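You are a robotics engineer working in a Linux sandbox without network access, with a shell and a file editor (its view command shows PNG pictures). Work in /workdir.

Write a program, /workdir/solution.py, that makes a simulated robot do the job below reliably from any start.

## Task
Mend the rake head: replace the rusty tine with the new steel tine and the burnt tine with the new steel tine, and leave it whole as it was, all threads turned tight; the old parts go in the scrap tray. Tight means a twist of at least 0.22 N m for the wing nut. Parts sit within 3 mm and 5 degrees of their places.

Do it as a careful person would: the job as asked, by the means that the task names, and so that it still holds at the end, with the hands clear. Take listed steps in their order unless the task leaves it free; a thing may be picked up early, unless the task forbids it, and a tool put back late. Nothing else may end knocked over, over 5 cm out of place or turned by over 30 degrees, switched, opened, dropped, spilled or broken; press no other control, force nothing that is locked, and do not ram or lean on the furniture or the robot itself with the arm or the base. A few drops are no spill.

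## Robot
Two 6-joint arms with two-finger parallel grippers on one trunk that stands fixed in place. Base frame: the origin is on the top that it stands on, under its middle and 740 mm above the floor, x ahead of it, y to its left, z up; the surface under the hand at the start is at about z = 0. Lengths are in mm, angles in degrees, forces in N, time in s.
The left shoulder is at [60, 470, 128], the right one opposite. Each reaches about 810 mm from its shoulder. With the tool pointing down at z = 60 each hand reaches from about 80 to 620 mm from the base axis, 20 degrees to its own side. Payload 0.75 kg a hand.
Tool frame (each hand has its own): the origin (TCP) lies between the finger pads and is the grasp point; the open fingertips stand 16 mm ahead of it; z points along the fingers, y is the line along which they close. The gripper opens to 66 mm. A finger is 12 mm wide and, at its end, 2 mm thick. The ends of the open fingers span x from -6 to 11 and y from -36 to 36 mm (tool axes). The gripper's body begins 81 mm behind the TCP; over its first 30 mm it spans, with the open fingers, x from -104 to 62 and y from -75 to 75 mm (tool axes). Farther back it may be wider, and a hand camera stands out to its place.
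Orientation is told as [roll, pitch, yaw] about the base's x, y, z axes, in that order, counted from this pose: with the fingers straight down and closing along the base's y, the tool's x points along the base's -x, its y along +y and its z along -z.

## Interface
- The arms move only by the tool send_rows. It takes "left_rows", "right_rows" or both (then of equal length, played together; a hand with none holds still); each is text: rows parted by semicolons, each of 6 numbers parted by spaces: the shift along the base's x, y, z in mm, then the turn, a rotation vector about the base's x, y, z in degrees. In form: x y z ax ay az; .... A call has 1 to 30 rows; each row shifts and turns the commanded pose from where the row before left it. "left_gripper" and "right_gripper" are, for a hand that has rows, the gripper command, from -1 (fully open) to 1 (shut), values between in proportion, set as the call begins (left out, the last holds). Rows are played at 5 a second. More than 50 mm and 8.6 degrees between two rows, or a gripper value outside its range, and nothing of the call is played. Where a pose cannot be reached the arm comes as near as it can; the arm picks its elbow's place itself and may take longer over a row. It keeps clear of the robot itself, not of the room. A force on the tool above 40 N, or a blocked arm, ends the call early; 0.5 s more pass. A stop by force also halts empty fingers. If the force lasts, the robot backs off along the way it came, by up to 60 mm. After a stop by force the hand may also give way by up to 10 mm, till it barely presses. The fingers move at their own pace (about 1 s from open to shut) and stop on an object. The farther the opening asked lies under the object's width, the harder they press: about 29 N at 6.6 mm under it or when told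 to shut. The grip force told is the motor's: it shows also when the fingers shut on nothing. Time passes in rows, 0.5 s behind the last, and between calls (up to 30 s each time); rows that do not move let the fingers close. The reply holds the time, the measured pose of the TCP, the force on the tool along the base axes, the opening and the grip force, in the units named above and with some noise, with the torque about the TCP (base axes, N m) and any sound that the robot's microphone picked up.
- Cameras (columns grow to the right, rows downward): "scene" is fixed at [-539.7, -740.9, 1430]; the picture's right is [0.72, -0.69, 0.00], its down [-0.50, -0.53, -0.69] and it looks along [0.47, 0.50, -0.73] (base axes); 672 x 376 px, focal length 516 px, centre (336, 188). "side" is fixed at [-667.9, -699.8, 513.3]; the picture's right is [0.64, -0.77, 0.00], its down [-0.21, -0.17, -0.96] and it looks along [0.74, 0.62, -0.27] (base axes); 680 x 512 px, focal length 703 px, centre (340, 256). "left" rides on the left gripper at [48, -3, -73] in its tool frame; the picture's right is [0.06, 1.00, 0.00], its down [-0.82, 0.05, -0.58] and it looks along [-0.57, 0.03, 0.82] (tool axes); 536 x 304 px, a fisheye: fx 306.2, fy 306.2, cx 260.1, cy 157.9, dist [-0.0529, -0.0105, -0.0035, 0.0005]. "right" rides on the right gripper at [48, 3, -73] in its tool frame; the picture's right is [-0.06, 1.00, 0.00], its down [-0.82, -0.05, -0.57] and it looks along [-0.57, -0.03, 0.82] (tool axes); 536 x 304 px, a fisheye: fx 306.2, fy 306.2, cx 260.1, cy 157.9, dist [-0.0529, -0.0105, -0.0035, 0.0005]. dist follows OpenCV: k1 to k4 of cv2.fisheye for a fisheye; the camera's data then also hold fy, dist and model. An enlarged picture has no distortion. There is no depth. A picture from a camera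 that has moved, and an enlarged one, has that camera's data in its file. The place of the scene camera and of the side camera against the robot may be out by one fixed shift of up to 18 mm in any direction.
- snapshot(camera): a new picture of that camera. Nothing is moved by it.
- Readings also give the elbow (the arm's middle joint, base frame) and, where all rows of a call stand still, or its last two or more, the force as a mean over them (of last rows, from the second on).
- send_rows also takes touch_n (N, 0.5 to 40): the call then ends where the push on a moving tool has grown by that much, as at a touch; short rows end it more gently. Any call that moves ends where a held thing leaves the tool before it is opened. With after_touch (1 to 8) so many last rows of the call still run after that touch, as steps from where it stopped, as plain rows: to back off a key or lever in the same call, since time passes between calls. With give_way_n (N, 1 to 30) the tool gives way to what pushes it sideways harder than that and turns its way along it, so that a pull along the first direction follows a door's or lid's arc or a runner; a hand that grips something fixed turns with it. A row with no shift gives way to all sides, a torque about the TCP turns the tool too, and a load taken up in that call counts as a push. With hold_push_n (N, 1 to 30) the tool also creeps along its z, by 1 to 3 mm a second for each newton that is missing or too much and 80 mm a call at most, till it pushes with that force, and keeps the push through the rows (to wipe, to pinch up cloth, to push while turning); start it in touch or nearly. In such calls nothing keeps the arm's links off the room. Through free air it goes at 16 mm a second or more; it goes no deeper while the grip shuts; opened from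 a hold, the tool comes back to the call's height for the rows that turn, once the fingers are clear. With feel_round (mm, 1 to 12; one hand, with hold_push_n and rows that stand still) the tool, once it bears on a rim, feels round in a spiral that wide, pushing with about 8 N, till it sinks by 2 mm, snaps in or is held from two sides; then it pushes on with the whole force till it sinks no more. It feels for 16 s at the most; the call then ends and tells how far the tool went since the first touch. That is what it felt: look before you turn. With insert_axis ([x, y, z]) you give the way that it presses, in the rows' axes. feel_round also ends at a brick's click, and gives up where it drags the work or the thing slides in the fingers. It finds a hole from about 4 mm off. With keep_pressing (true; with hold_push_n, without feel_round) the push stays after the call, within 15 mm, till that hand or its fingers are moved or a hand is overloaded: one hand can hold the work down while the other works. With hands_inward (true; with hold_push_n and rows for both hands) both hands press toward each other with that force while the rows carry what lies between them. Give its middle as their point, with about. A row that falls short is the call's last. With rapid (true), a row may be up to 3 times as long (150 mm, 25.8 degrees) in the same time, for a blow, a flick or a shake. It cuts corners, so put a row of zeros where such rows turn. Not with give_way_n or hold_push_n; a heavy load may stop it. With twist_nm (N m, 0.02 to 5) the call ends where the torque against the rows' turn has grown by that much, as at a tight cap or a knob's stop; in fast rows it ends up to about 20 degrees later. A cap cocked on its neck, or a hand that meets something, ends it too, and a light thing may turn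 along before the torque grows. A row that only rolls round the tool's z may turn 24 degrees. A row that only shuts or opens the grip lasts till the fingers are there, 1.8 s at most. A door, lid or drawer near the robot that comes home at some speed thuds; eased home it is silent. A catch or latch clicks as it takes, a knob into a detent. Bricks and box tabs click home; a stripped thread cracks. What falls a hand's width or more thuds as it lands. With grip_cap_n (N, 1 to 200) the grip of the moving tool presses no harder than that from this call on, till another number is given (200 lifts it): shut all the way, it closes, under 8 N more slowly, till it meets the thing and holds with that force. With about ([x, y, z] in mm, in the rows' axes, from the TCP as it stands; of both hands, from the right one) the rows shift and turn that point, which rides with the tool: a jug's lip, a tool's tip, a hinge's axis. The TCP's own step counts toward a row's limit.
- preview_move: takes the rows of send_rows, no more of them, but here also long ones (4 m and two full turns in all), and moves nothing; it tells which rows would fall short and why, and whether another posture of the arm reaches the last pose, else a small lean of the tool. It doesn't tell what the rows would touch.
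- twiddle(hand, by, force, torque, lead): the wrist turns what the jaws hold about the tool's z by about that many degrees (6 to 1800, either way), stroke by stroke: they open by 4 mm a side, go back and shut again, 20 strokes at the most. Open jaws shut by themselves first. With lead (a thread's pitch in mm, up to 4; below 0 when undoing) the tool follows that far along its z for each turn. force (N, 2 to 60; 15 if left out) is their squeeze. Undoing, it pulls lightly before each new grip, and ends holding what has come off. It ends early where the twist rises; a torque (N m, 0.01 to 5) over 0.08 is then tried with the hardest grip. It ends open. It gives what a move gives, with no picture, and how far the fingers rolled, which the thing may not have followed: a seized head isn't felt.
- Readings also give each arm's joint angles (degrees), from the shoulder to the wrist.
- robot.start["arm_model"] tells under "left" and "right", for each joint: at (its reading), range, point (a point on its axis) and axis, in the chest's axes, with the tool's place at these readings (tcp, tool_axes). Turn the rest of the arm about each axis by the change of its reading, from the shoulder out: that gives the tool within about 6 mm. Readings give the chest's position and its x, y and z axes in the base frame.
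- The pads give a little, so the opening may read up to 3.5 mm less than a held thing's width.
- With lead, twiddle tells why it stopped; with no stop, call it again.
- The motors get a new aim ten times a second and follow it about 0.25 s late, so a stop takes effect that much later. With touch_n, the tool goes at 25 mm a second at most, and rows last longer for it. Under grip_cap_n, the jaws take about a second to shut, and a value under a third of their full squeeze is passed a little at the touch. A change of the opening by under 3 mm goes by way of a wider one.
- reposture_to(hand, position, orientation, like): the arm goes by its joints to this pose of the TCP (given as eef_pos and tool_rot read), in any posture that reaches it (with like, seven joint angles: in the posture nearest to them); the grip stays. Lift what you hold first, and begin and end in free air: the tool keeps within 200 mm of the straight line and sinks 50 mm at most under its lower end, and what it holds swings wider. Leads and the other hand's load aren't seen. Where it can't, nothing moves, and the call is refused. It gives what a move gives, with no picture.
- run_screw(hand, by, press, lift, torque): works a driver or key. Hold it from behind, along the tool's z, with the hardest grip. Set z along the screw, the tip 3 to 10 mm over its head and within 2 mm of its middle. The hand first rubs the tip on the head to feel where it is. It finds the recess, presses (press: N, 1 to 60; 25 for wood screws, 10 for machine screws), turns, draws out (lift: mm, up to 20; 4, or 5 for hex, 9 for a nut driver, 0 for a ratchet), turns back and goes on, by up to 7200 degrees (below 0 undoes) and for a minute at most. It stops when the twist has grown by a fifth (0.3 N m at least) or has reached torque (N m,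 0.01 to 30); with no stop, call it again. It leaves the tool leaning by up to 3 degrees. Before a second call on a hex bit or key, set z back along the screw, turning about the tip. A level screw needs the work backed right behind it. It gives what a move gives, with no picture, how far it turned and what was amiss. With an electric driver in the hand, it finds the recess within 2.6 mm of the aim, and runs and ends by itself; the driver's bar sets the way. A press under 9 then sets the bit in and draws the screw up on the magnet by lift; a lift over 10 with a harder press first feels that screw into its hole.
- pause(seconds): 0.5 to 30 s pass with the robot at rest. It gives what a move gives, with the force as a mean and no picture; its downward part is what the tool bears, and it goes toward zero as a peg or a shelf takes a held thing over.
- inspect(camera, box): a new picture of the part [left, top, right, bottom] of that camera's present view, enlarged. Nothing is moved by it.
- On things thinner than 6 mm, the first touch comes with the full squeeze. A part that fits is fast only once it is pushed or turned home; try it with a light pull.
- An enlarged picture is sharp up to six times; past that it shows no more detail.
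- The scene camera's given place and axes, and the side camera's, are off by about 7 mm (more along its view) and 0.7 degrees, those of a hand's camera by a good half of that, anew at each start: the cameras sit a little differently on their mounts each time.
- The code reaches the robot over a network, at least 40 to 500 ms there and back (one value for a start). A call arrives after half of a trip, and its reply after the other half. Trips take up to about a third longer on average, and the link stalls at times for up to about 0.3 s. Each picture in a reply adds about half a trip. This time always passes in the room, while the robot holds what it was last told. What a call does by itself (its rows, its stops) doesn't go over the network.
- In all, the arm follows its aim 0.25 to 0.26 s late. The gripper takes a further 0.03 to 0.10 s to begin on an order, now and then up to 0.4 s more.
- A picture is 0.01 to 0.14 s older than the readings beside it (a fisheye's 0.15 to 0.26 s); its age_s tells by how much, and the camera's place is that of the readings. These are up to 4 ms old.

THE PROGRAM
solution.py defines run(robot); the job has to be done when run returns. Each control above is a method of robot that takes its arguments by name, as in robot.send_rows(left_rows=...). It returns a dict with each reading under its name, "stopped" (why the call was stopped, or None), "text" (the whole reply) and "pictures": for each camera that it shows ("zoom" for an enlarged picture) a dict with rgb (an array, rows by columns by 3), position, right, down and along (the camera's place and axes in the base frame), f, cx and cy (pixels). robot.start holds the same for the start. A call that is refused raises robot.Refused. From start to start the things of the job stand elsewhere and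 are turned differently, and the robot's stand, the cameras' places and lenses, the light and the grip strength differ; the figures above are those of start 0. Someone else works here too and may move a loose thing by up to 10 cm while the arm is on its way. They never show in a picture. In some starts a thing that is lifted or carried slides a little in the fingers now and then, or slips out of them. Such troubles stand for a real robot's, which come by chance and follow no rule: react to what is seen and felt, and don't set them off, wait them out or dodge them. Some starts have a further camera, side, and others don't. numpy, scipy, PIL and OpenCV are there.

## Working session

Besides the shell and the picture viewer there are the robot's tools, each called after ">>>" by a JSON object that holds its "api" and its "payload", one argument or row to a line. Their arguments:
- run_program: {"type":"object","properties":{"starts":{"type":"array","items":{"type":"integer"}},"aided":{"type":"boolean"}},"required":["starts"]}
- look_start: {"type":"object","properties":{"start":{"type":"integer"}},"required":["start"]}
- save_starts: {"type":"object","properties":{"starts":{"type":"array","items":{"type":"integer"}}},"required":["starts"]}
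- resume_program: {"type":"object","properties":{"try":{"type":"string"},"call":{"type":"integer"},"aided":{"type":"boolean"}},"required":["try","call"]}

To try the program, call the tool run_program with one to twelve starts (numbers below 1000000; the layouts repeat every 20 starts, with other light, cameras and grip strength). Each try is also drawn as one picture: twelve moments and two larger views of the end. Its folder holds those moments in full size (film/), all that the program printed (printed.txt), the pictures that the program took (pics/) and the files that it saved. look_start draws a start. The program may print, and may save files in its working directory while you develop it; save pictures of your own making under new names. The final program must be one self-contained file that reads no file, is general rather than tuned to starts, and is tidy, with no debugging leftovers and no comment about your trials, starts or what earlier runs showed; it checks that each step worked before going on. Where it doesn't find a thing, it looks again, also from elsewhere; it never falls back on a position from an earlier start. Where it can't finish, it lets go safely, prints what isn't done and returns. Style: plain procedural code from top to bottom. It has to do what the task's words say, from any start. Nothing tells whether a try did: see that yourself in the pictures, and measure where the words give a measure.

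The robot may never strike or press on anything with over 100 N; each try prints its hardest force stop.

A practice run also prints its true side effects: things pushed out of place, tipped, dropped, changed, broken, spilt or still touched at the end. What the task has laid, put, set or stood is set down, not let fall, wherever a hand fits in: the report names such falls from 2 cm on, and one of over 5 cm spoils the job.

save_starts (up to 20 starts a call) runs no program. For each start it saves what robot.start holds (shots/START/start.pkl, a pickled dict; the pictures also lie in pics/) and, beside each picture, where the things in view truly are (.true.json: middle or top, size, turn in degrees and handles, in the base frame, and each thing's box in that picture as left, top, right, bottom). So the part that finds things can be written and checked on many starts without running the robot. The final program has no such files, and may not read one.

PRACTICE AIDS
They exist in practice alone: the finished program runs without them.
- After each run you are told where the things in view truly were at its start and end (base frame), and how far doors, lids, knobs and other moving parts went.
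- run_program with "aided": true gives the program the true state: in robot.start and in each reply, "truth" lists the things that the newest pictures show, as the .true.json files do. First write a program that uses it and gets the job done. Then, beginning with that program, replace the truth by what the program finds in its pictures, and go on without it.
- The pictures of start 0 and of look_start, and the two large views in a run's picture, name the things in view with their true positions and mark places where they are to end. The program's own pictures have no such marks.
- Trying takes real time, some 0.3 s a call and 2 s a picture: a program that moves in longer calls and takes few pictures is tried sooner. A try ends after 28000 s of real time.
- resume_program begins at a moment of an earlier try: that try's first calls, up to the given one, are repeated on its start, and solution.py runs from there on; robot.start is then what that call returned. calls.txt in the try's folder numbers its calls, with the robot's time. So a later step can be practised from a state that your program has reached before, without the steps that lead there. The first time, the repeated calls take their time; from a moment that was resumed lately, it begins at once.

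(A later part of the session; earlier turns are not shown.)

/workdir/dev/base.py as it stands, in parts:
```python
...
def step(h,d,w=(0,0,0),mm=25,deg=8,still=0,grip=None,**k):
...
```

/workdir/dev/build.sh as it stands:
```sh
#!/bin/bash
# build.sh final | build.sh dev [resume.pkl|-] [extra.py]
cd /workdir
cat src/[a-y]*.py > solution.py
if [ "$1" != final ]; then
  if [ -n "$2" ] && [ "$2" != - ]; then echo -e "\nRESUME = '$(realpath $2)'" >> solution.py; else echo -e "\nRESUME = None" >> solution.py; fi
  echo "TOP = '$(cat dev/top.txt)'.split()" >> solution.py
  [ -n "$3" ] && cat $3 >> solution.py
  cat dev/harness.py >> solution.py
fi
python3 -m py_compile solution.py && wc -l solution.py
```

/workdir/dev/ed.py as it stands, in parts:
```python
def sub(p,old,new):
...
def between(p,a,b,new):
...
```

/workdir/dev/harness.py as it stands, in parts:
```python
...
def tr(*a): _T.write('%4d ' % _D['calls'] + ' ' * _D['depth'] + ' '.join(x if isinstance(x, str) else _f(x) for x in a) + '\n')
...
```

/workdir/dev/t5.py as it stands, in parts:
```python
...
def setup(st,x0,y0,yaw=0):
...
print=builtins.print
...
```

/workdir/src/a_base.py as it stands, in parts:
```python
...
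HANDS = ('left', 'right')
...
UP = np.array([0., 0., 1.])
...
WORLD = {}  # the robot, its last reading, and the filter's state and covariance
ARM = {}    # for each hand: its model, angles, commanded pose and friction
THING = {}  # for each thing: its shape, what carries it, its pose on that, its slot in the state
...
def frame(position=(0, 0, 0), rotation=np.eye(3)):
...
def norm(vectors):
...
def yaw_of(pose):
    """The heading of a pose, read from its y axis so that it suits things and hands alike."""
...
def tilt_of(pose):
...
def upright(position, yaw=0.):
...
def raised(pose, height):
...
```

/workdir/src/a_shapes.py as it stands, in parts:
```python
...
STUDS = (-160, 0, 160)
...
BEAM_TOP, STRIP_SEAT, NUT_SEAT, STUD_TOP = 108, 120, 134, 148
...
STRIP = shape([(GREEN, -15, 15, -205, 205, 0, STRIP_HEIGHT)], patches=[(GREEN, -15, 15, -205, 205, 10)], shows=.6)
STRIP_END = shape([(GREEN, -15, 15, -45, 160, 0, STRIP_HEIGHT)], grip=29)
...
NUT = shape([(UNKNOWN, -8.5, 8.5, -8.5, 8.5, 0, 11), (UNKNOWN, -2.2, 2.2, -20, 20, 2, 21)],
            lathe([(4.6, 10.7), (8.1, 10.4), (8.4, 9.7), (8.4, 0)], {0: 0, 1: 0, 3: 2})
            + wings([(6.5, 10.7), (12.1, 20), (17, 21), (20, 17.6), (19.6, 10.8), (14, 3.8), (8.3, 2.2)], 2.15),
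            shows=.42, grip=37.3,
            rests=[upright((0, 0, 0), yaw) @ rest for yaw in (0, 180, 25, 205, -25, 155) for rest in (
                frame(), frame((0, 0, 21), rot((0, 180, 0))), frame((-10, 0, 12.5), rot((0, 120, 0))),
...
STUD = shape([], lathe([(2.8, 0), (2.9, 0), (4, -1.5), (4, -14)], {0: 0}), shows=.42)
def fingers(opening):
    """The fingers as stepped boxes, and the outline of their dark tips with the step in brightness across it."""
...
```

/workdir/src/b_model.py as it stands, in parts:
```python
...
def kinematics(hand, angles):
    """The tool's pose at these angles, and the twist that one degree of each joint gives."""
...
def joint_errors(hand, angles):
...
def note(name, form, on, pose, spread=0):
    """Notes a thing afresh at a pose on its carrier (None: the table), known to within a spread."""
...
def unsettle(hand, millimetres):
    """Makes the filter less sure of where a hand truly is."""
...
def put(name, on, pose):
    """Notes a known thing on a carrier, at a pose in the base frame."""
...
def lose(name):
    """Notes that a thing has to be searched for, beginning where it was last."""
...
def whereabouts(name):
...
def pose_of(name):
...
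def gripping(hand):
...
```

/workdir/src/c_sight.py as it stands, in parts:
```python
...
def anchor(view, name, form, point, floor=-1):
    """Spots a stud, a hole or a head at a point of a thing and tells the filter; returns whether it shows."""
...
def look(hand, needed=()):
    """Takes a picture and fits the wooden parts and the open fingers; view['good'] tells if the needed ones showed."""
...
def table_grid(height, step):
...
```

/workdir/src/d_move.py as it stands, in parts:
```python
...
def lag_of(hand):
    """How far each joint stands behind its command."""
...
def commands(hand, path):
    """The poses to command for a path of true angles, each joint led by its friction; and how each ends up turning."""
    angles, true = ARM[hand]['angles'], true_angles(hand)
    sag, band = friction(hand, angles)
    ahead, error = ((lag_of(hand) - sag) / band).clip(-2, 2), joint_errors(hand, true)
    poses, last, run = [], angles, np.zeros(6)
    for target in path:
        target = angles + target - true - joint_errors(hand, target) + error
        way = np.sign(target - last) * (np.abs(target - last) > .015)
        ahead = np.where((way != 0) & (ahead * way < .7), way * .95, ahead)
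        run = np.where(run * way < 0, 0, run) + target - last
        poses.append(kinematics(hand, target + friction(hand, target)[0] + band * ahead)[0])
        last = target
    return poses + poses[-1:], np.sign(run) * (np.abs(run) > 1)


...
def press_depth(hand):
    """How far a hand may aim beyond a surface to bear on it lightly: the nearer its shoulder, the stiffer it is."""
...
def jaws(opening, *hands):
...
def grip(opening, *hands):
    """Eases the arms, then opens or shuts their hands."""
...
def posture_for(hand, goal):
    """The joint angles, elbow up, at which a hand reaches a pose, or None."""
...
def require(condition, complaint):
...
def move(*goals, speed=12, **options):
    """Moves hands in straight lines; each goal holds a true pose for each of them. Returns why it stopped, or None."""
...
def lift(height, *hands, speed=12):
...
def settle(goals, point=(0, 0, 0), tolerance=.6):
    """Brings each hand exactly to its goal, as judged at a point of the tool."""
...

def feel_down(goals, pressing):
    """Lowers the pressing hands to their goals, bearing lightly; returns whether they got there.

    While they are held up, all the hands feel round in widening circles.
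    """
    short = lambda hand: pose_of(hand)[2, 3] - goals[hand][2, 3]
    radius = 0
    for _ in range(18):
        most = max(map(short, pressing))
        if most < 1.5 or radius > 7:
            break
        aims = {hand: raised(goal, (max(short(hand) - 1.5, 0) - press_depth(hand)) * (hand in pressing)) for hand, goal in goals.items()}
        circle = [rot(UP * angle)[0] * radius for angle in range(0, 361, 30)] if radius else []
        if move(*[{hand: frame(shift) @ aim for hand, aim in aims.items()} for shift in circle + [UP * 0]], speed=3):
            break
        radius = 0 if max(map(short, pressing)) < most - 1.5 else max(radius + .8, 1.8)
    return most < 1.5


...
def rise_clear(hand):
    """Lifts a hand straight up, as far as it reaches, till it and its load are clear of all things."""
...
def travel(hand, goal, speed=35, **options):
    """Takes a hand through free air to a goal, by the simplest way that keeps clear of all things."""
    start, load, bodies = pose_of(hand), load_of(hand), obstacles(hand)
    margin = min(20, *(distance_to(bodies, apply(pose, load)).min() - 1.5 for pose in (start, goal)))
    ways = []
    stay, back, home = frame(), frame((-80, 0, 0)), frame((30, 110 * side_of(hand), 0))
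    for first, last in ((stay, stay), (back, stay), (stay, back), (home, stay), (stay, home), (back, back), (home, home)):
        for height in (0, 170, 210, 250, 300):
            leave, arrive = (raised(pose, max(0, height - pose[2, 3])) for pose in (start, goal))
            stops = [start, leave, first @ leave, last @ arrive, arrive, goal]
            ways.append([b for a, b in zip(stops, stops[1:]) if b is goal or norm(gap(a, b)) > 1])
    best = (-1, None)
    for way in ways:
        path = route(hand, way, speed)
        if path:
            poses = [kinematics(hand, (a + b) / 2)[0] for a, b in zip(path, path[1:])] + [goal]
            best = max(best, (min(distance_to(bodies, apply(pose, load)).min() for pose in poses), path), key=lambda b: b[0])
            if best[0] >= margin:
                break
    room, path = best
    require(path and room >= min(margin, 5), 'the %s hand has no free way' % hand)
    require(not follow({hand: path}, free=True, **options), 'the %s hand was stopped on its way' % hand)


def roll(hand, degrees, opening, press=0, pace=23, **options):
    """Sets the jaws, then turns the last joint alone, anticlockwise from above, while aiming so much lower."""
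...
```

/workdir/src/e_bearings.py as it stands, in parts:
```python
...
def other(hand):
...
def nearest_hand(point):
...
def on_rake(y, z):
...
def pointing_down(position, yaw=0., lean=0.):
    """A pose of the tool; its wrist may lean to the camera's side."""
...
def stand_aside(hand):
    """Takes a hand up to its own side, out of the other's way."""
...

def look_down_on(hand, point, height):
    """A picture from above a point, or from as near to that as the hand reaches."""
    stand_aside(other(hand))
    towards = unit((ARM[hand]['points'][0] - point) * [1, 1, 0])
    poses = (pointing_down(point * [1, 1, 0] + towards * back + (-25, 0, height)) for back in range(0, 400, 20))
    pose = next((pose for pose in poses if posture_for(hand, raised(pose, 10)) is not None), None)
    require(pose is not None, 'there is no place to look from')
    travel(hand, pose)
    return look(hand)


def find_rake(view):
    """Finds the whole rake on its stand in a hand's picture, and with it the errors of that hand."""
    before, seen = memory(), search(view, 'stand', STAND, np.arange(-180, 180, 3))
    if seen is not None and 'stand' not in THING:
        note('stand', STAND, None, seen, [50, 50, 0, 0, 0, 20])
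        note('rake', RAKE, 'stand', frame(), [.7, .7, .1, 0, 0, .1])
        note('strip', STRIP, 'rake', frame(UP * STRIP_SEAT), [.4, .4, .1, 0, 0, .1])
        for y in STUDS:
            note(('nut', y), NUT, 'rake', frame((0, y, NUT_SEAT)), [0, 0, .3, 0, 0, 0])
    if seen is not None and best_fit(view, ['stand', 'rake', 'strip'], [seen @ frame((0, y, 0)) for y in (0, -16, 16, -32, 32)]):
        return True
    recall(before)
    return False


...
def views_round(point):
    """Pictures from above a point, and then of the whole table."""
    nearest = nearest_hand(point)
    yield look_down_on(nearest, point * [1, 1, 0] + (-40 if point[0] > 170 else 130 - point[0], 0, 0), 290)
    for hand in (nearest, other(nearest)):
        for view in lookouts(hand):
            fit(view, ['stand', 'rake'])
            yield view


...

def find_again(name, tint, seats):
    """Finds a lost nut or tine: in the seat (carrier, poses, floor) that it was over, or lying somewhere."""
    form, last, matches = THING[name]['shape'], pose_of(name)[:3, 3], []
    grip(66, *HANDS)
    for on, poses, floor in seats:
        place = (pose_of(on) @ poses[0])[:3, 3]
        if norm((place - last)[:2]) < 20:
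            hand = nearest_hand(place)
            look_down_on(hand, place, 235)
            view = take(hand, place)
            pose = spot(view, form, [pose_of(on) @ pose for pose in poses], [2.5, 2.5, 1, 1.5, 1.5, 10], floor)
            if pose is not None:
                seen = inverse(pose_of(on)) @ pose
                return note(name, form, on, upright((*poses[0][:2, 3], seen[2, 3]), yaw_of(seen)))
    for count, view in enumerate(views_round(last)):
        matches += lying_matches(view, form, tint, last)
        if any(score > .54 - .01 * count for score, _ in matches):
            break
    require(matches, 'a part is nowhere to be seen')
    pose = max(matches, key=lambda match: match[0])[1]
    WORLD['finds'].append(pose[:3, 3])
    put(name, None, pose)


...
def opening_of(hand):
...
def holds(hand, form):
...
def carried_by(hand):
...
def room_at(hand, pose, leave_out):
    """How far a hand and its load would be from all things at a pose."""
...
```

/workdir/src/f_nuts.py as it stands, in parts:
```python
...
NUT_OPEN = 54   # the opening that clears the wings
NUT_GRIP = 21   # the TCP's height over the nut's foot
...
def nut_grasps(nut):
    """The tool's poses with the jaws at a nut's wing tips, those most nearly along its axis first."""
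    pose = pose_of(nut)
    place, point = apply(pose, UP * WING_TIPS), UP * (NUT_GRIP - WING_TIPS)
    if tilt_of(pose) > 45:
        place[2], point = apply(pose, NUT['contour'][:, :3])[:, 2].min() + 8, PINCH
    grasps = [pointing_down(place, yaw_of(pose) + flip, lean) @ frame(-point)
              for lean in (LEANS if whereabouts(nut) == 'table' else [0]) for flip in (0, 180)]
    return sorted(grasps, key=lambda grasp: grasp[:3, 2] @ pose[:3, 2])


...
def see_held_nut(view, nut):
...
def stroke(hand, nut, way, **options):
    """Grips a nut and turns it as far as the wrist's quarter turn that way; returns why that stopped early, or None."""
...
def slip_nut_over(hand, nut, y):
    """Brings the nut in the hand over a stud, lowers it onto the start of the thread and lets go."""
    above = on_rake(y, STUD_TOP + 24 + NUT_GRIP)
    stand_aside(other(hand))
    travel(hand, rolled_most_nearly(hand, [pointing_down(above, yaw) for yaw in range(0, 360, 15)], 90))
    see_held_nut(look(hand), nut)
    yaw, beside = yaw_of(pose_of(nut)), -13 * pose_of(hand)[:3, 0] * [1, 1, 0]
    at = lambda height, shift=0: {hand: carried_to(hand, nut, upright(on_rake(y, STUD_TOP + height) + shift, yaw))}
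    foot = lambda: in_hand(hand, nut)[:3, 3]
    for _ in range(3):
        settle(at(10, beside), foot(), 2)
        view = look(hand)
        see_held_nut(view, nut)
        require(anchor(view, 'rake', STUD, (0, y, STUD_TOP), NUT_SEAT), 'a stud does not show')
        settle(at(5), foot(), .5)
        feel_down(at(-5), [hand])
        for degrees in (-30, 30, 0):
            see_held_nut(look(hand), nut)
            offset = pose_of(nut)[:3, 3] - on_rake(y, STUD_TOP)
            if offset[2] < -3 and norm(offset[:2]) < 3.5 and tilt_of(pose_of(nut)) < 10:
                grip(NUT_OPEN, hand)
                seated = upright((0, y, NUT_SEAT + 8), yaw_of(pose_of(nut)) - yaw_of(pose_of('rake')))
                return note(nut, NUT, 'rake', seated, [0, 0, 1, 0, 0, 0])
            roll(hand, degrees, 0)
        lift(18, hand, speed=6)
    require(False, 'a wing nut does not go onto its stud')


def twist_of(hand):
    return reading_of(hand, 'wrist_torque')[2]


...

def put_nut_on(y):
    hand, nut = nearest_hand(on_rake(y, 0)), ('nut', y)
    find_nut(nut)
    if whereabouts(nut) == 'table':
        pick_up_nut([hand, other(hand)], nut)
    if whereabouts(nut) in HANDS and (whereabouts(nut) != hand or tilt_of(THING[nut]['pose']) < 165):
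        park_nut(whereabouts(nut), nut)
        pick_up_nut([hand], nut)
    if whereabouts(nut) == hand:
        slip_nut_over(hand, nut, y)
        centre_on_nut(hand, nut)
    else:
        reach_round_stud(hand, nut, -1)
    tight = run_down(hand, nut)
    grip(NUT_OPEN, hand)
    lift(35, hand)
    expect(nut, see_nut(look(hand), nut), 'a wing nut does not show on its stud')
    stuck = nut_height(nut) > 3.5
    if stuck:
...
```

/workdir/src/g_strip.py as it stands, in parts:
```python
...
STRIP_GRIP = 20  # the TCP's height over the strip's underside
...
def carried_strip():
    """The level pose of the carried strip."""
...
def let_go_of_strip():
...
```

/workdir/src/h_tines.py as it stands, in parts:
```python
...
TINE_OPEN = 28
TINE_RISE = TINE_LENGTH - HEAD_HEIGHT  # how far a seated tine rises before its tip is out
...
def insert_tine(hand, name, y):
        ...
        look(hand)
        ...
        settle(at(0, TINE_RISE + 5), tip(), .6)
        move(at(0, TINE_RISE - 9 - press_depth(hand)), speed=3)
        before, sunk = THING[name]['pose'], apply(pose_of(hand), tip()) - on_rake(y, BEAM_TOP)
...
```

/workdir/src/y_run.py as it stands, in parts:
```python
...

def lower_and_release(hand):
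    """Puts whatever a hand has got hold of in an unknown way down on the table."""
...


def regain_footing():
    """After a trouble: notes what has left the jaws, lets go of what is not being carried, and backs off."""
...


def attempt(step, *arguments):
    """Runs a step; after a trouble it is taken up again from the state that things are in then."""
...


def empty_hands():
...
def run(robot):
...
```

View /workdir/pics/a.png

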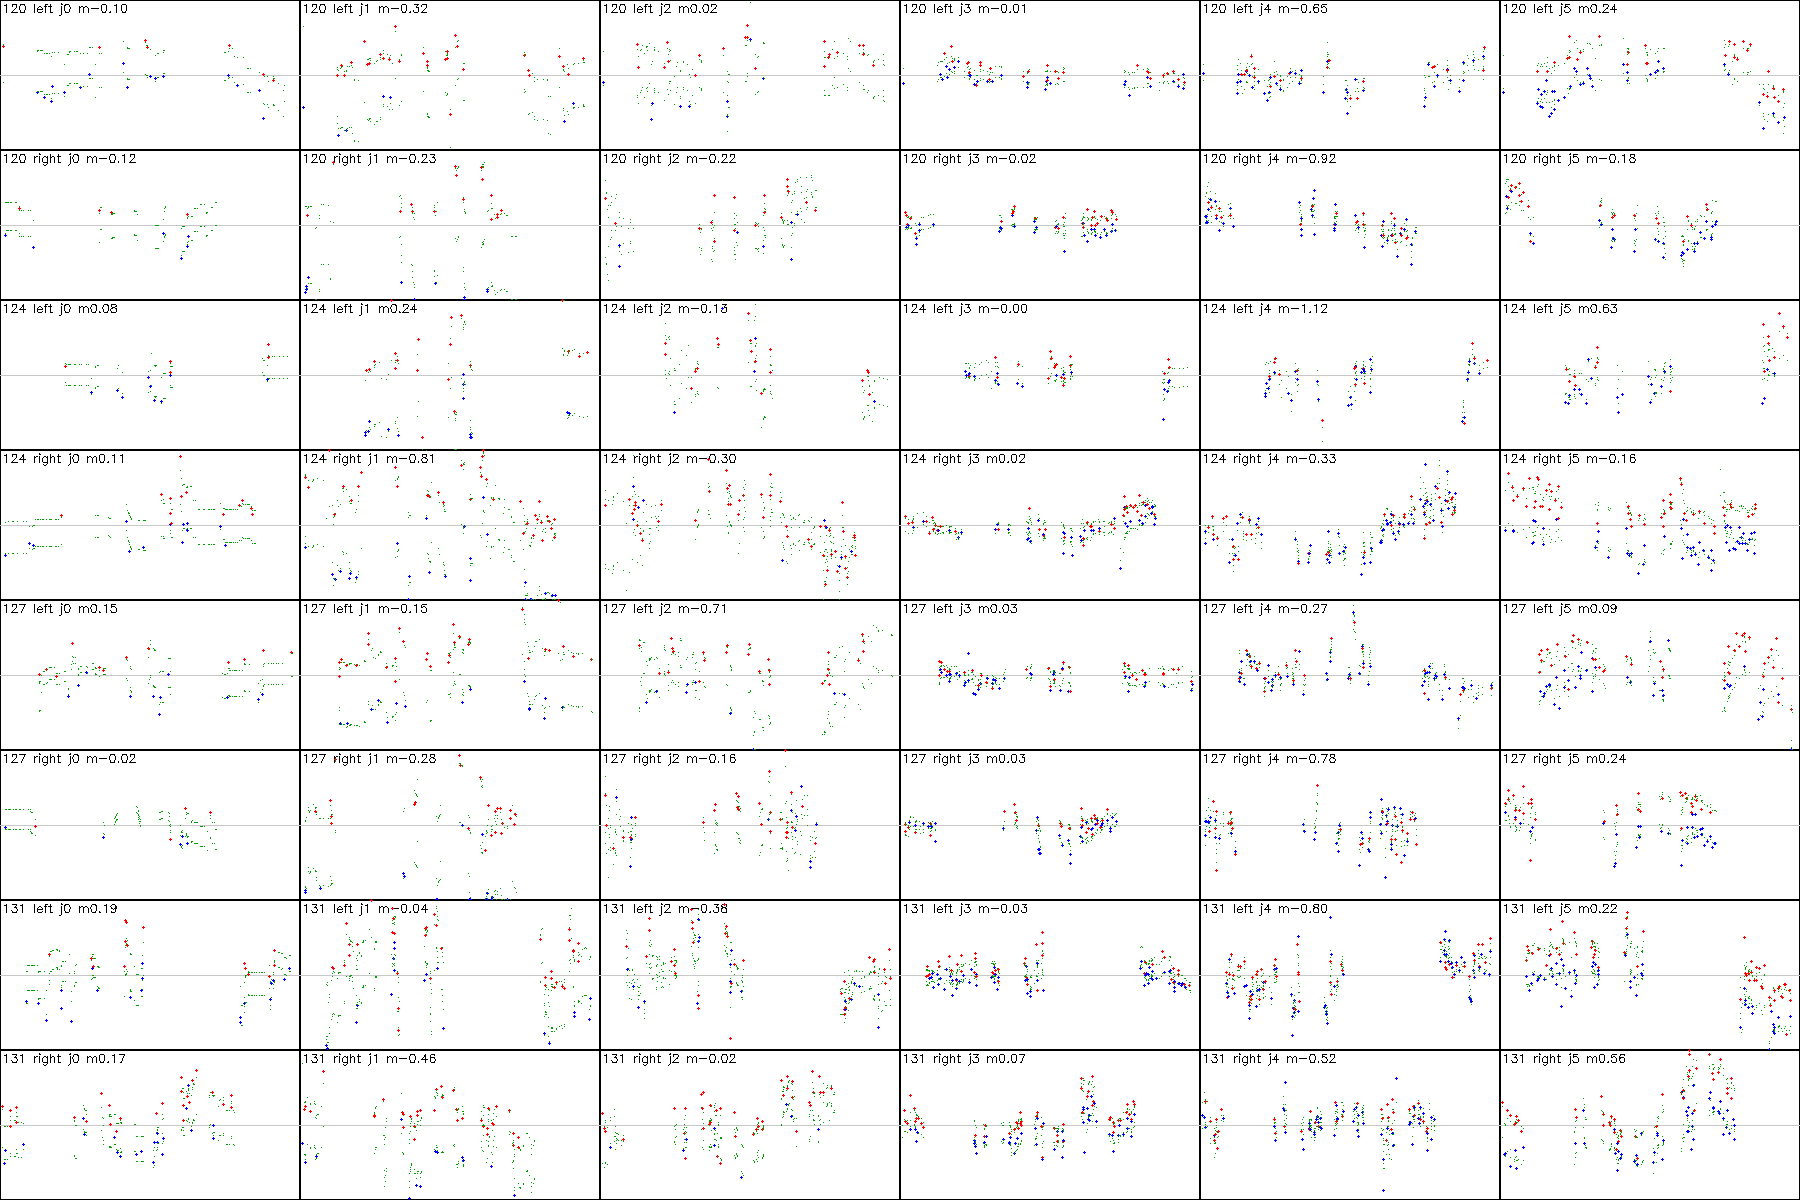

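```bash
cd /workdir; cp -r src src_bak18; cd dev; cat ed.py; cat > e50.py <<'E'
from ed import *
sub(D,"""    ahead, error = ((lag_of(hand) - sag) / band).clip(-2, 2), joint_errors(hand, true)
""","""    most = 1 + np.maximum(1, .35 / band)
    ahead, error = ((lag_of(hand) - sag) / band).clip(-most, most), joint_errors(hand, true)
""")
sub(D,'''def feel_down(goals, pressing):''','''def plumb(goals):
    """The poses right below the hands at the heights of their goals, which keeps what settling has gained."""
    return {hand: raised(pose_of(hand), goal[2, 3] - pose_of(hand)[2, 3]) for hand, goal in goals.items()}


def feel_down(goals, pressing):''')
sub(D,"""            poses = [kinematics(hand, (a + b) / 2)[0] for a, b in zip(path, path[1:])] + [goal]
""","""            poses = [kinematics(hand, a + (b - a) * f)[0] for a, b in zip(path, path[1:]) for f in (0, .5)] + [goal]
""")
between(E,"def look_down_on","def find_rake",'''def look_down_on(hand, point, height):
    """A picture from above a point, or from as near to that as the hand gets."""
    stand_aside(other(hand))
    places = table_grid(height, 20).reshape(-1, 3)
    poses = map(pointing_down, places[norm(places - point + (25, 0, 0)).argsort()])
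    travel(hand, next(pose for pose in poses if room_at(hand, pose, ()) > 20 and posture_for(hand, raised(pose, 10)) is not None))
    return look(hand)


''')
sub(E,'''    """Pictures from above a point, and then of the whole table."""
    nearest = nearest_hand(point)
    yield look_down_on(nearest, point * [1, 1, 0] + (-40 if point[0] > 170 else 130 - point[0], 0, 0), 290)
''','''    """Pictures of a point, of what is before and behind it, and then of the whole table."""
    nearest = nearest_hand(point)
    for ahead in (-40, -165, 85):
        yield look_down_on(nearest, point + (ahead, 0, 0), 290)
''')
sub(F,"""    grasps = [pointing_down(place, yaw_of(pose) + flip, lean) @ frame(-point)
""","""    grasps = [pointing_down(place + UP * lean / 16, yaw_of(pose) + flip, lean) @ frame(-point)
""")
between(F,"    for _ in range(3):\n        settle(at(10, beside)","def twist_of",'''    settle(at(10, beside), foot(), 2)
    view = look(hand)
    see_held_nut(view, nut)
    require(anchor(view, 'rake', STUD, (0, y, STUD_TOP), NUT_SEAT), 'a stud does not show')
    settle(at(9), foot(), 1.5)
    settle(at(4.5), foot(), .5)
    feel_down(plumb(at(-5)), [hand])
    for degrees in (-30, 30, 0):
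        see_held_nut(look(hand), nut)
        offset = pose_of(nut)[:3, 3] - on_rake(y, STUD_TOP)
        if offset[2] < -3 and norm(offset[:2]) < 3.5 and tilt_of(pose_of(nut)) < 10:
            grip(NUT_OPEN, hand)
            seated = upright((0, y, NUT_SEAT + 8), yaw_of(pose_of(nut)) - yaw_of(pose_of('rake')))
            return note(nut, NUT, 'rake', seated, [0, 0, 1, 0, 0, 0])
        roll(hand, degrees, 0)
    require(False, 'a wing nut does not go onto its stud')


''')
sub(F,'''def put_nut_on(y):''','''def sits_true(nut):
    """Whether a nut is held by both wing tips and nearly along the fingers."""
    held = THING[nut]['pose']
    return tilt_of(held) > 165 and abs(held[1, 2]) < .08 and held[2, 3] > NUT_GRIP - 3.5


def put_nut_on(y):''')
sub(F,"(whereabouts(nut) != hand or tilt_of(THING[nut]['pose']) < 165)","not (whereabouts(nut) == hand and sits_true(nut))")
sub(H,"move(at(0, TINE_RISE - 9 - press_depth(hand)), speed=3)","move(plumb(at(0, TINE_RISE - 9 - press_depth(hand))), speed=3)")
between(Y,"def regain_footing","def attempt",'''def back_off(hand):
    if pose_of(hand)[2, 3] < 185:
        lift(35, hand, speed=7)
    rise_clear(hand)


def regain_footing():
    """After a trouble: notes what has left the jaws, lets go of what is not being carried, and backs off."""
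    for hand in HANDS:
        unsettle(hand, 2)
    if 'left end' in THING:
        if all(holds(hand, STRIP_END) for hand in HANDS):
            return
        note('strip', STRIP, None, carried_strip())
        lose('strip')
        for hand in HANDS:
            if holds(hand, STRIP_END):
                move({hand: raised(pose_of(hand), STRIP_GRIP - pose_of(hand)[2, 3])}, speed=5, touch_n=12)
        let_go_of_strip()
    for hand in HANDS:
        for name in carried_by(hand):
            if laden(hand):
                back_off(hand)
            if not holds(hand, THING[name]['shape']):
                if laden(hand):
                    lower_and_release(hand)
                lose(name)
        if not carried_by(hand):
            grip(np.clip(opening_of(hand) + 16, TINE_OPEN, 66), hand)
            back_off(hand)


''')
sub(Y,'''def lower_and_release(hand):''','''def laden(hand):
    """Whether the jaws are shut on something thicker than a stud."""
    return gripping(hand) and opening_of(hand) > 8.5


def lower_and_release(hand):''')
E
python3 e50.py; cat t5.py | head -80; (timeout 560 python3 t5.py 0 3 | tail -30) & (timeout 560 python3 t5.py 3 7 | tail -30); wait
```

```text
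def sub(p,old,new):
    s=open(p).read();assert s.count(old)==1,(p,old,s.count(old));open(p,'w').write(s.replace(old,new))
def between(p,a,b,new):
    s=open(p).read();assert s.count(a)==1,(a,s.count(a));i=s.index(a);j=s.index(b,i) if b else len(s);open(p,'w').write(s[:i]+new+s[j:])
S,M,C,D,E,F,G,H,Y=['/workdir/src/'+n+'.py' for n in 'a_shapes b_model c_sight d_move e_bearings f_nuts g_strip h_tines y_run'.split()]
# kinematic dry run: perfect robot, perfect sight, to catch plain errors and planning failures
from off import *
import off,traceback
g=off.__dict__
class Fake:
    def __init__(s,st): s.start=pickle.load(open(f'/workdir/shots/{st}/start.pkl','rb'));s.r=dict(s.start);s.n=0;s.rows=0;s.tw=0
    def send_rows(s,**k):
      r=dict(s.r,stopped=None);s.n+=1
      for h in HANDS:
        if h+'_rows' not in k: continue
        T=ARM[h]['command'].copy();q=ARM[h]['angles'];c=q
        for row in k[h+'_rows'].split(';'):
            v=np.array(row.split(),float);s.rows+=1
            assert norm(v[:3])<=50 and (norm(v[3:])<=8.6 or (norm(v[3:])<=24 and norm(np.cross(unit(v[3:]),T[:3,2]))<.01)),v
            T=frame(T[:3,3]+v[:3],rot(v[3:])@T[:3,:3]);c=angles_for(h,T,c);assert c is not None and (c>ARM[h]['limits'][:,0]).all() and (c<ARM[h]['limits'][:,1]).all(),c
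            aim=c-[0,-.3,.5,0,-1.7,.3];band=np.array([.25,.8,.5,.1,.3,.2]);q=np.clip(q,aim-band,aim+band)
        T=kinematics(h,q)[0]
        r[h+'_eef_pos']=T[:3,3];r[h+'_tool_rot']=Rotation.from_matrix(T[:3,:3]@DOWN).as_euler('xyz',degrees=True);r[h+'_joint angles']=np.insert(q,2,0)
        if h+'_gripper' in k:
            w=33*(1-k[h+'_gripper']);o=s.r[h+'_gripper_width'];r[h+'_gripper_width']=w if w>1 else {54:37.5,46:28.5,28:12}.get(round(o),o);r[h+'_grasp_force']=0 if w>1 else 29
        if 'twist_nm' in k:
            s.tw+=1
            if s.tw%4==0: r['stopped']='the torque grew'
        r[h+'_wrist_torque']=[0,0,.1 if 'twist_nm' in k else .5]
      s.r=r;return r
def setup(st,x0,y0,yaw=0):
    f=Fake(st);set_up(f)
    note('stand',STAND,None,upright((x0,y0,0),yaw));note('rake',RAKE,'stand',frame());note('strip',STRIP,'rake',frame((0,0,120)))
    for y in STUDS: note(('nut',y),NUT,'rake',frame((0,y,134)))
    note('tray',TRAY,None,pose_of('stand')@frame((0,-365,0)));note('block',BLOCK,None,pose_of('stand')@frame((0,346,0)));return f
def fake_view(h,*a,**k): return dict(hand=h,good=True,share={'block':1},pose=pose_of(h+' camera'))
g.update(take=fake_view,look=fake_view,pinpoint=lambda v,f,start,*a,**k:(.6,start),anchor=lambda *a,**k:True,find_tray=lambda *a,**k:True,fit=lambda *a,**k:True,share_in=lambda *a:1.,survey=lambda:[travel(h,pointing_down((190,220*side_of(h),315))) for h in HANDS],set_up=lambda r:None)
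def hc():
    for h in HANDS: look_down_on(h,on_rake(100*side_of(h),0),250)
    return {y:np.array({-20:[150,80,40],-100:[30,30,30]}.get(y,[120,120,120]),float) for y in TINE_HOLES}
g['head_colours']=hc
_sht=see_held_tine
def sht(h,name,floor=-1):
    return fake_view(h)
g['see_held_tine']=sht
def pr(*a):
    print(*a); e=sys.exc_info()[1]
    if e is not None:
        import builtins; builtins.print(''.join(traceback.format_exc().splitlines(True)[-14:])); raise SystemExit
import builtins
print=builtins.print
g['print']=pr
PL=[];_pn=park_nut
def pn(h,n): _pn(h,n);PL.append(pose_of(n)[:2,3].round().tolist())
g['park_nut']=pn
_rd=run_down
def rd(h,n):
    r=_rd(h,n);note(n,NUT,'rake',frame((0,n[1],NUT_SEAT)));return r
g['run_down']=rd
if __name__=='__main__':
  for st,x0,y0 in [(0,310,100),(4,310,0),(5,260,100),(6,260,50),(7,310,150),(11,260,0),(14,260,150)][int(sys.argv[1]):int(sys.argv[2])]:
    f=setup(st,x0,y0);t=time.time()
    print(x0,y0);PL.clear()
    try: off.run(f);print('ok',f.n,f.rows,round(time.time()-t),PL)
    except SystemExit: pass
310 100
The rake head is mended.
ok 387 2565 15 [[105.0, -145.0], [105.0, 155.0], [120.0, 245.0]]
310 0
The rake head is mended.
ok 399 2634 16 [[120.0, -235.0], [105.0, 155.0], [120.0, 245.0]]
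260 100
The rake head is mended.
ok 390 2578 17 [[60.0, -160.0], [60.0, 170.0], [75.0, 245.0]]
260 50
The rake head is mended.
ok 389 2579 20 [[60.0, -160.0], [60.0, 170.0], [75.0, 245.0]]
310 150
The rake head is mended.
ok 385 2587 16 [[105.0, -145.0], [105.0, 155.0], [120.0, 245.0]]
260 0
The rake head is mended.
ok 396 2632 18 [[60.0, -160.0], [60.0, 170.0], [75.0, 245.0]]
260 150
The rake head is mended.
ok 384 2592 16 [[60.0, -160.0], [60.0, 170.0], [75.0, 245.0]]
```

```bash
cd /workdir; grep -l "left the tool" runs/*/trace.txt; for r in 017_start104 012_start34; do echo "## $r"; grep -B9 -A3 "left the tool" runs/$r/trace.txt | grep -vE "fit view" | sed 's/  */ /g' | cut -c1-150; done; cat dev/x_hang.py; cat dev/top.txt
```

```text
runs/012_start34/trace.txt
runs/014_start44/trace.txt
runs/017_start100/trace.txt
runs/017_start104/trace.txt
runs/017_start107/trace.txt
runs/018_start131/trace.txt
## 017_start104
 317 = off [ 2.57 -0.53 -0.16 -0.14 -0.23 -0.17] F[-0.5 2.5 2.4] Tz-0.11 w11.5
 319 spot view319 TINE FOUND 0.65 of 6 <309.0 -417.6 157.8 y89.6 t0.4> shift [-0.79 0.22 2.44] [-0.03 7.57 0. ]
 319 held [ 5.11 -0.06 5.83] [ 0.1 -0.43 0.01] pitch -0.4
 319 share_in view318 4 1.00
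 319 lay_tine_down right burnt tine <306.0 -364.0 4.0 y90.0 t0.0>
 319 move r<305.9 -411.6 118.8 y90.0 t0.0> free=True
 320 = off [-0.97 -1.92 -0.31 -0.21 -0.15 -0.32] F[ 0.7 -0.4 2.5] Tz-0.07 w0.0
 320 move r<305.9 -411.6 104.5 y90.0 t0.0> speed=3
 321 STOP stopped in row 1 (right hand): the held thing left the tool; the commanded pose is now the measured one
 321 = off [-1.5 -2.13 13.67 -0.22 -0.04 -0.32] F[-2. -0.8 -1.2] Tz-0.03 w0.0
 321 move r<305.9 -394.4 110.3 y90.0 t0.0> r<305.9 -377.7 105.6 y90.0 t0.0> r<305.9 -362.2 97.9 y90.0 t0.0> r<305.9 -348.4 87.4 y90.0 t0.0> r<305.9 -3
 322 = off [-0.11 -0.41 0.17 0.11 0.08 0.27] F[ 0.8 -0.7 3.6] Tz0.15 w0.0
## 012_start34
 20 = off [-1.44 -0.98 -1.85 -0.2 0.57 -0.63] F[-1. -1.1 -4.9] Tz0.09 w11.5
 21 pin view21 new tine 0.43 on left [3.56 0.13 6.34] [ 0.36 -5.1 -0. ]
 22 pin view22 new tine 0.50 on left [3.26 0.28 5.14] [0.36 0.03 0.02]
 22 travel left <258.0 204.1 248.1 y-64.8 t0.4>
 23 = off [-0.61 -0.2 -0.93 0.41 0.31 -0.11] F[ 5.4 -7. 3.7] Tz-0.15 w11.5
 24 pin view24 new tine 0.44 on left [4.86 0.15 4.21] [ 0.72 -3.34 0.01]
 25 travel left <106.2 199.2 127.1 y-90.0 t38.3>
 26 STOP stopped in row 7 (left hand): the held thing left the tool; the commanded pose is now the measured one
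 26 SOUND heard thud
 26 Traceback (most recent call last):
 File "solution.py", line 1699, in run

def _truth(tag):
    look('left')
    for t in _D['log'][-1]['r'].get('truth', []):
        if 'tine' in t['name'] and abs(t['centre'][2] - 72) > 2 and abs(t['centre'][2] - 79) > 1: tr('TRUTH', tag, str({k: v for k, v in t.items() if k in ('centre', 'yaw', 'tilt')}), pose_of('left'), _hs('left'))
def _exp():
    h, n = 'left', 'first new tine'
    choose_new_tine(h, n); draw_tine(h, n, 0); see_held_tine(look(h), n)
    lay_tine_aside(h, n); _truth('laid')
    try: pick_up_tine([h], n)
    except RuntimeError as e: tr('ERR', str(e))
    _truth('picked')
    for cap in (8, 4, 2.5, 1.5, 1):
        r = send({h: [ARM[h]['command']] * 6}, grip_cap_n=cap); tr('cap', str(cap), str(reading_of(h, 'grasp_force'))); _truth('cap')
        r = send({h: [ARM[h]['command']] * 3}, grip_cap_n=200); _truth('firm')
    travel(h, pointing_down((150, 150, 230), -90)); see_held_tine(look(h), n)
    grip(28, h); regain_footing(); _truth('dropped'); find_tine(n); tr('found', pose_of(n))
    pick_up_tine([h], n); _truth('picked')
def mend(to_do):
    attempt(survey); _exp()
attempt
```

```bash
cd /workdir/dev; cat > x_drop.py <<'E'

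# ======================= recovery test (practice only) =======================
_X = dict(rows=None)
class _Done(BaseException): pass
_send0 = send
def send(plans, **options):
    hand = next(iter(plans))
    names = carried_by(hand) if len(plans) == 1 else []
    if _X['rows'] is None or not names or not gripping(hand) or options or 'left end' in THING: return _send0(plans, **options)
    if _X['rows'] >= len(plans[hand]) - 1:
        _X['rows'] = max(_X['rows'] - len(plans[hand]), 0); return _send0(plans, **options)
    k, _X['rows'] = _X['rows'] + 1, None
    _send0({hand: plans[hand][:k]}); tr('TESTDROP', str(names[0]), pose_of(hand))
    _send0({hand: [ARM[hand]['command']] * 2}, **jaws(opening_of(hand) + 14, hand))
    _send0({hand: [ARM[hand]['command']] * 2}, **jaws(0, hand))
    return 'the held thing left the tool'
def run_down(hand, nut):
    stroke(hand, nut, -1, press=press_depth(hand) + 2, twist_nm=.3); grip(NUT_OPEN, hand); lift(35, hand); raise _Done
def attempt(step, *arguments):
    for tries in range(5):
        try:
            if tries: regain_footing()
            return step(*arguments)
        except _Done: return
        except Exception as trouble: print('trouble:', str(trouble))
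    print('GAVE UP', step.__name__)
    with suppress(Exception): empty_hands()
def mend(to_do):
    global strip_place
    rng = np.random.default_rng(int(abs(WORLD['reading']['left_eef_pos'][0] * 10 + WORLD['reading']['right_eef_pos'][1] * 1000)))
    def drop(p, most): _X['rows'] = int(rng.integers(4, most)) if rng.random() < p else None
    attempt(survey)
    for y in STUDS: drop(.33, 24); attempt(take_nut_off, y)
    drop(0, 9); nominal = strip_place; s = rng.choice([-1, 1])
    shift = upright((rng.uniform(-5, 18), s * rng.uniform(55, 90), 0), rng.uniform(-4, 4))
    strip_place = lambda: nominal() @ shift
    attempt(take_strip_off)
    rusty, burnt = attempt(find_bad_tines)
    hand = nearest_hand(pose_of('block')[:3, 3])
    drop(.75, 42); attempt(scrap_tine, 'rusty tine', 22)
    drop(1, 36); attempt(fit_tine, hand, 'first new tine', rusty)
    drop(.75, 42); attempt(scrap_tine, 'burnt tine', -22)
    drop(.5, 36); attempt(fit_tine, hand, 'second new tine', burnt)
    drop(0, 9); strip_place = nominal; put('strip', None, nominal())
    attempt(put_strip_on)
    for y in STUDS: drop(.33, 30); attempt(put_nut_on, y)
    drop(0, 9)
E
./build.sh dev - /workdir/dev/x_drop.py; cat > t43.py <<'E'
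import t5,off,sys
from off import *
g=off.__dict__
g['tr']=lambda *a:None
exec(open('x_drop.py').read(),g)
g['print']=print
g['find_again']=lambda name,tint,seats:put(name,None,upright((150,0,0))@THING[name]['shape']['rests'][0])
f=t5.setup(0,310,100);off.run(f);print(f.n)
E
timeout 500 python3 t43.py 2>&1 | tail -30
```

```text
2354 solution.py
trouble: the right hand was stopped on its way
    park_nut(whereabouts(nut), nut)
    ~~~~~~~~^^^^^^^^^^^^^^^^^^^^^^^
  File "/workdir/dev/t5.py", line 49, in pn
    def pn(h,n): _pn(h,n);PL.append(pose_of(n)[:2,3].round().tolist())
                 ~~~^^^^^
  File "/workdir/src/f_nuts.py", line 157, in park_nut
    travel(hand, raised(tool, 40))
    ~~~~~~^^^^^^^^^^^^^^^^^^^^^^^^
  File "/workdir/src/d_move.py", line 281, in travel
    require(not follow({hand: path}, free=True, **options), 'the %s hand was stopped on its way' % hand)
    ~~~~~~~^^^^^^^^^^^^^^^^^^^^^^^^^^^^^^^^^^^^^^^^^^^^^^^^^^^^^^^^^^^^^^^^^^^^^^^^^^^^^^^^^^^^^^^^^^^^^
  File "/workdir/src/d_move.py", line 168, in require
    raise RuntimeError(complaint)
RuntimeError: the right hand was stopped on its way
```

```bash
cd /workdir/dev; sed -i "s/^g\['print'\]=print/import builtins;g['print']=builtins.print/" t43.py; timeout 500 python3 t43.py 2>&1 | tail -30
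```

```text
trouble: the right hand was stopped on its way
trouble: a tine does not come out
trouble: a new tine does not go home
trouble: the left hand was stopped on its way
trouble: the left hand was stopped on its way
Not done: replacing the rusty tine, replacing the burnt tine, putting the keeper strip back, tightening the wing nuts.
468
```

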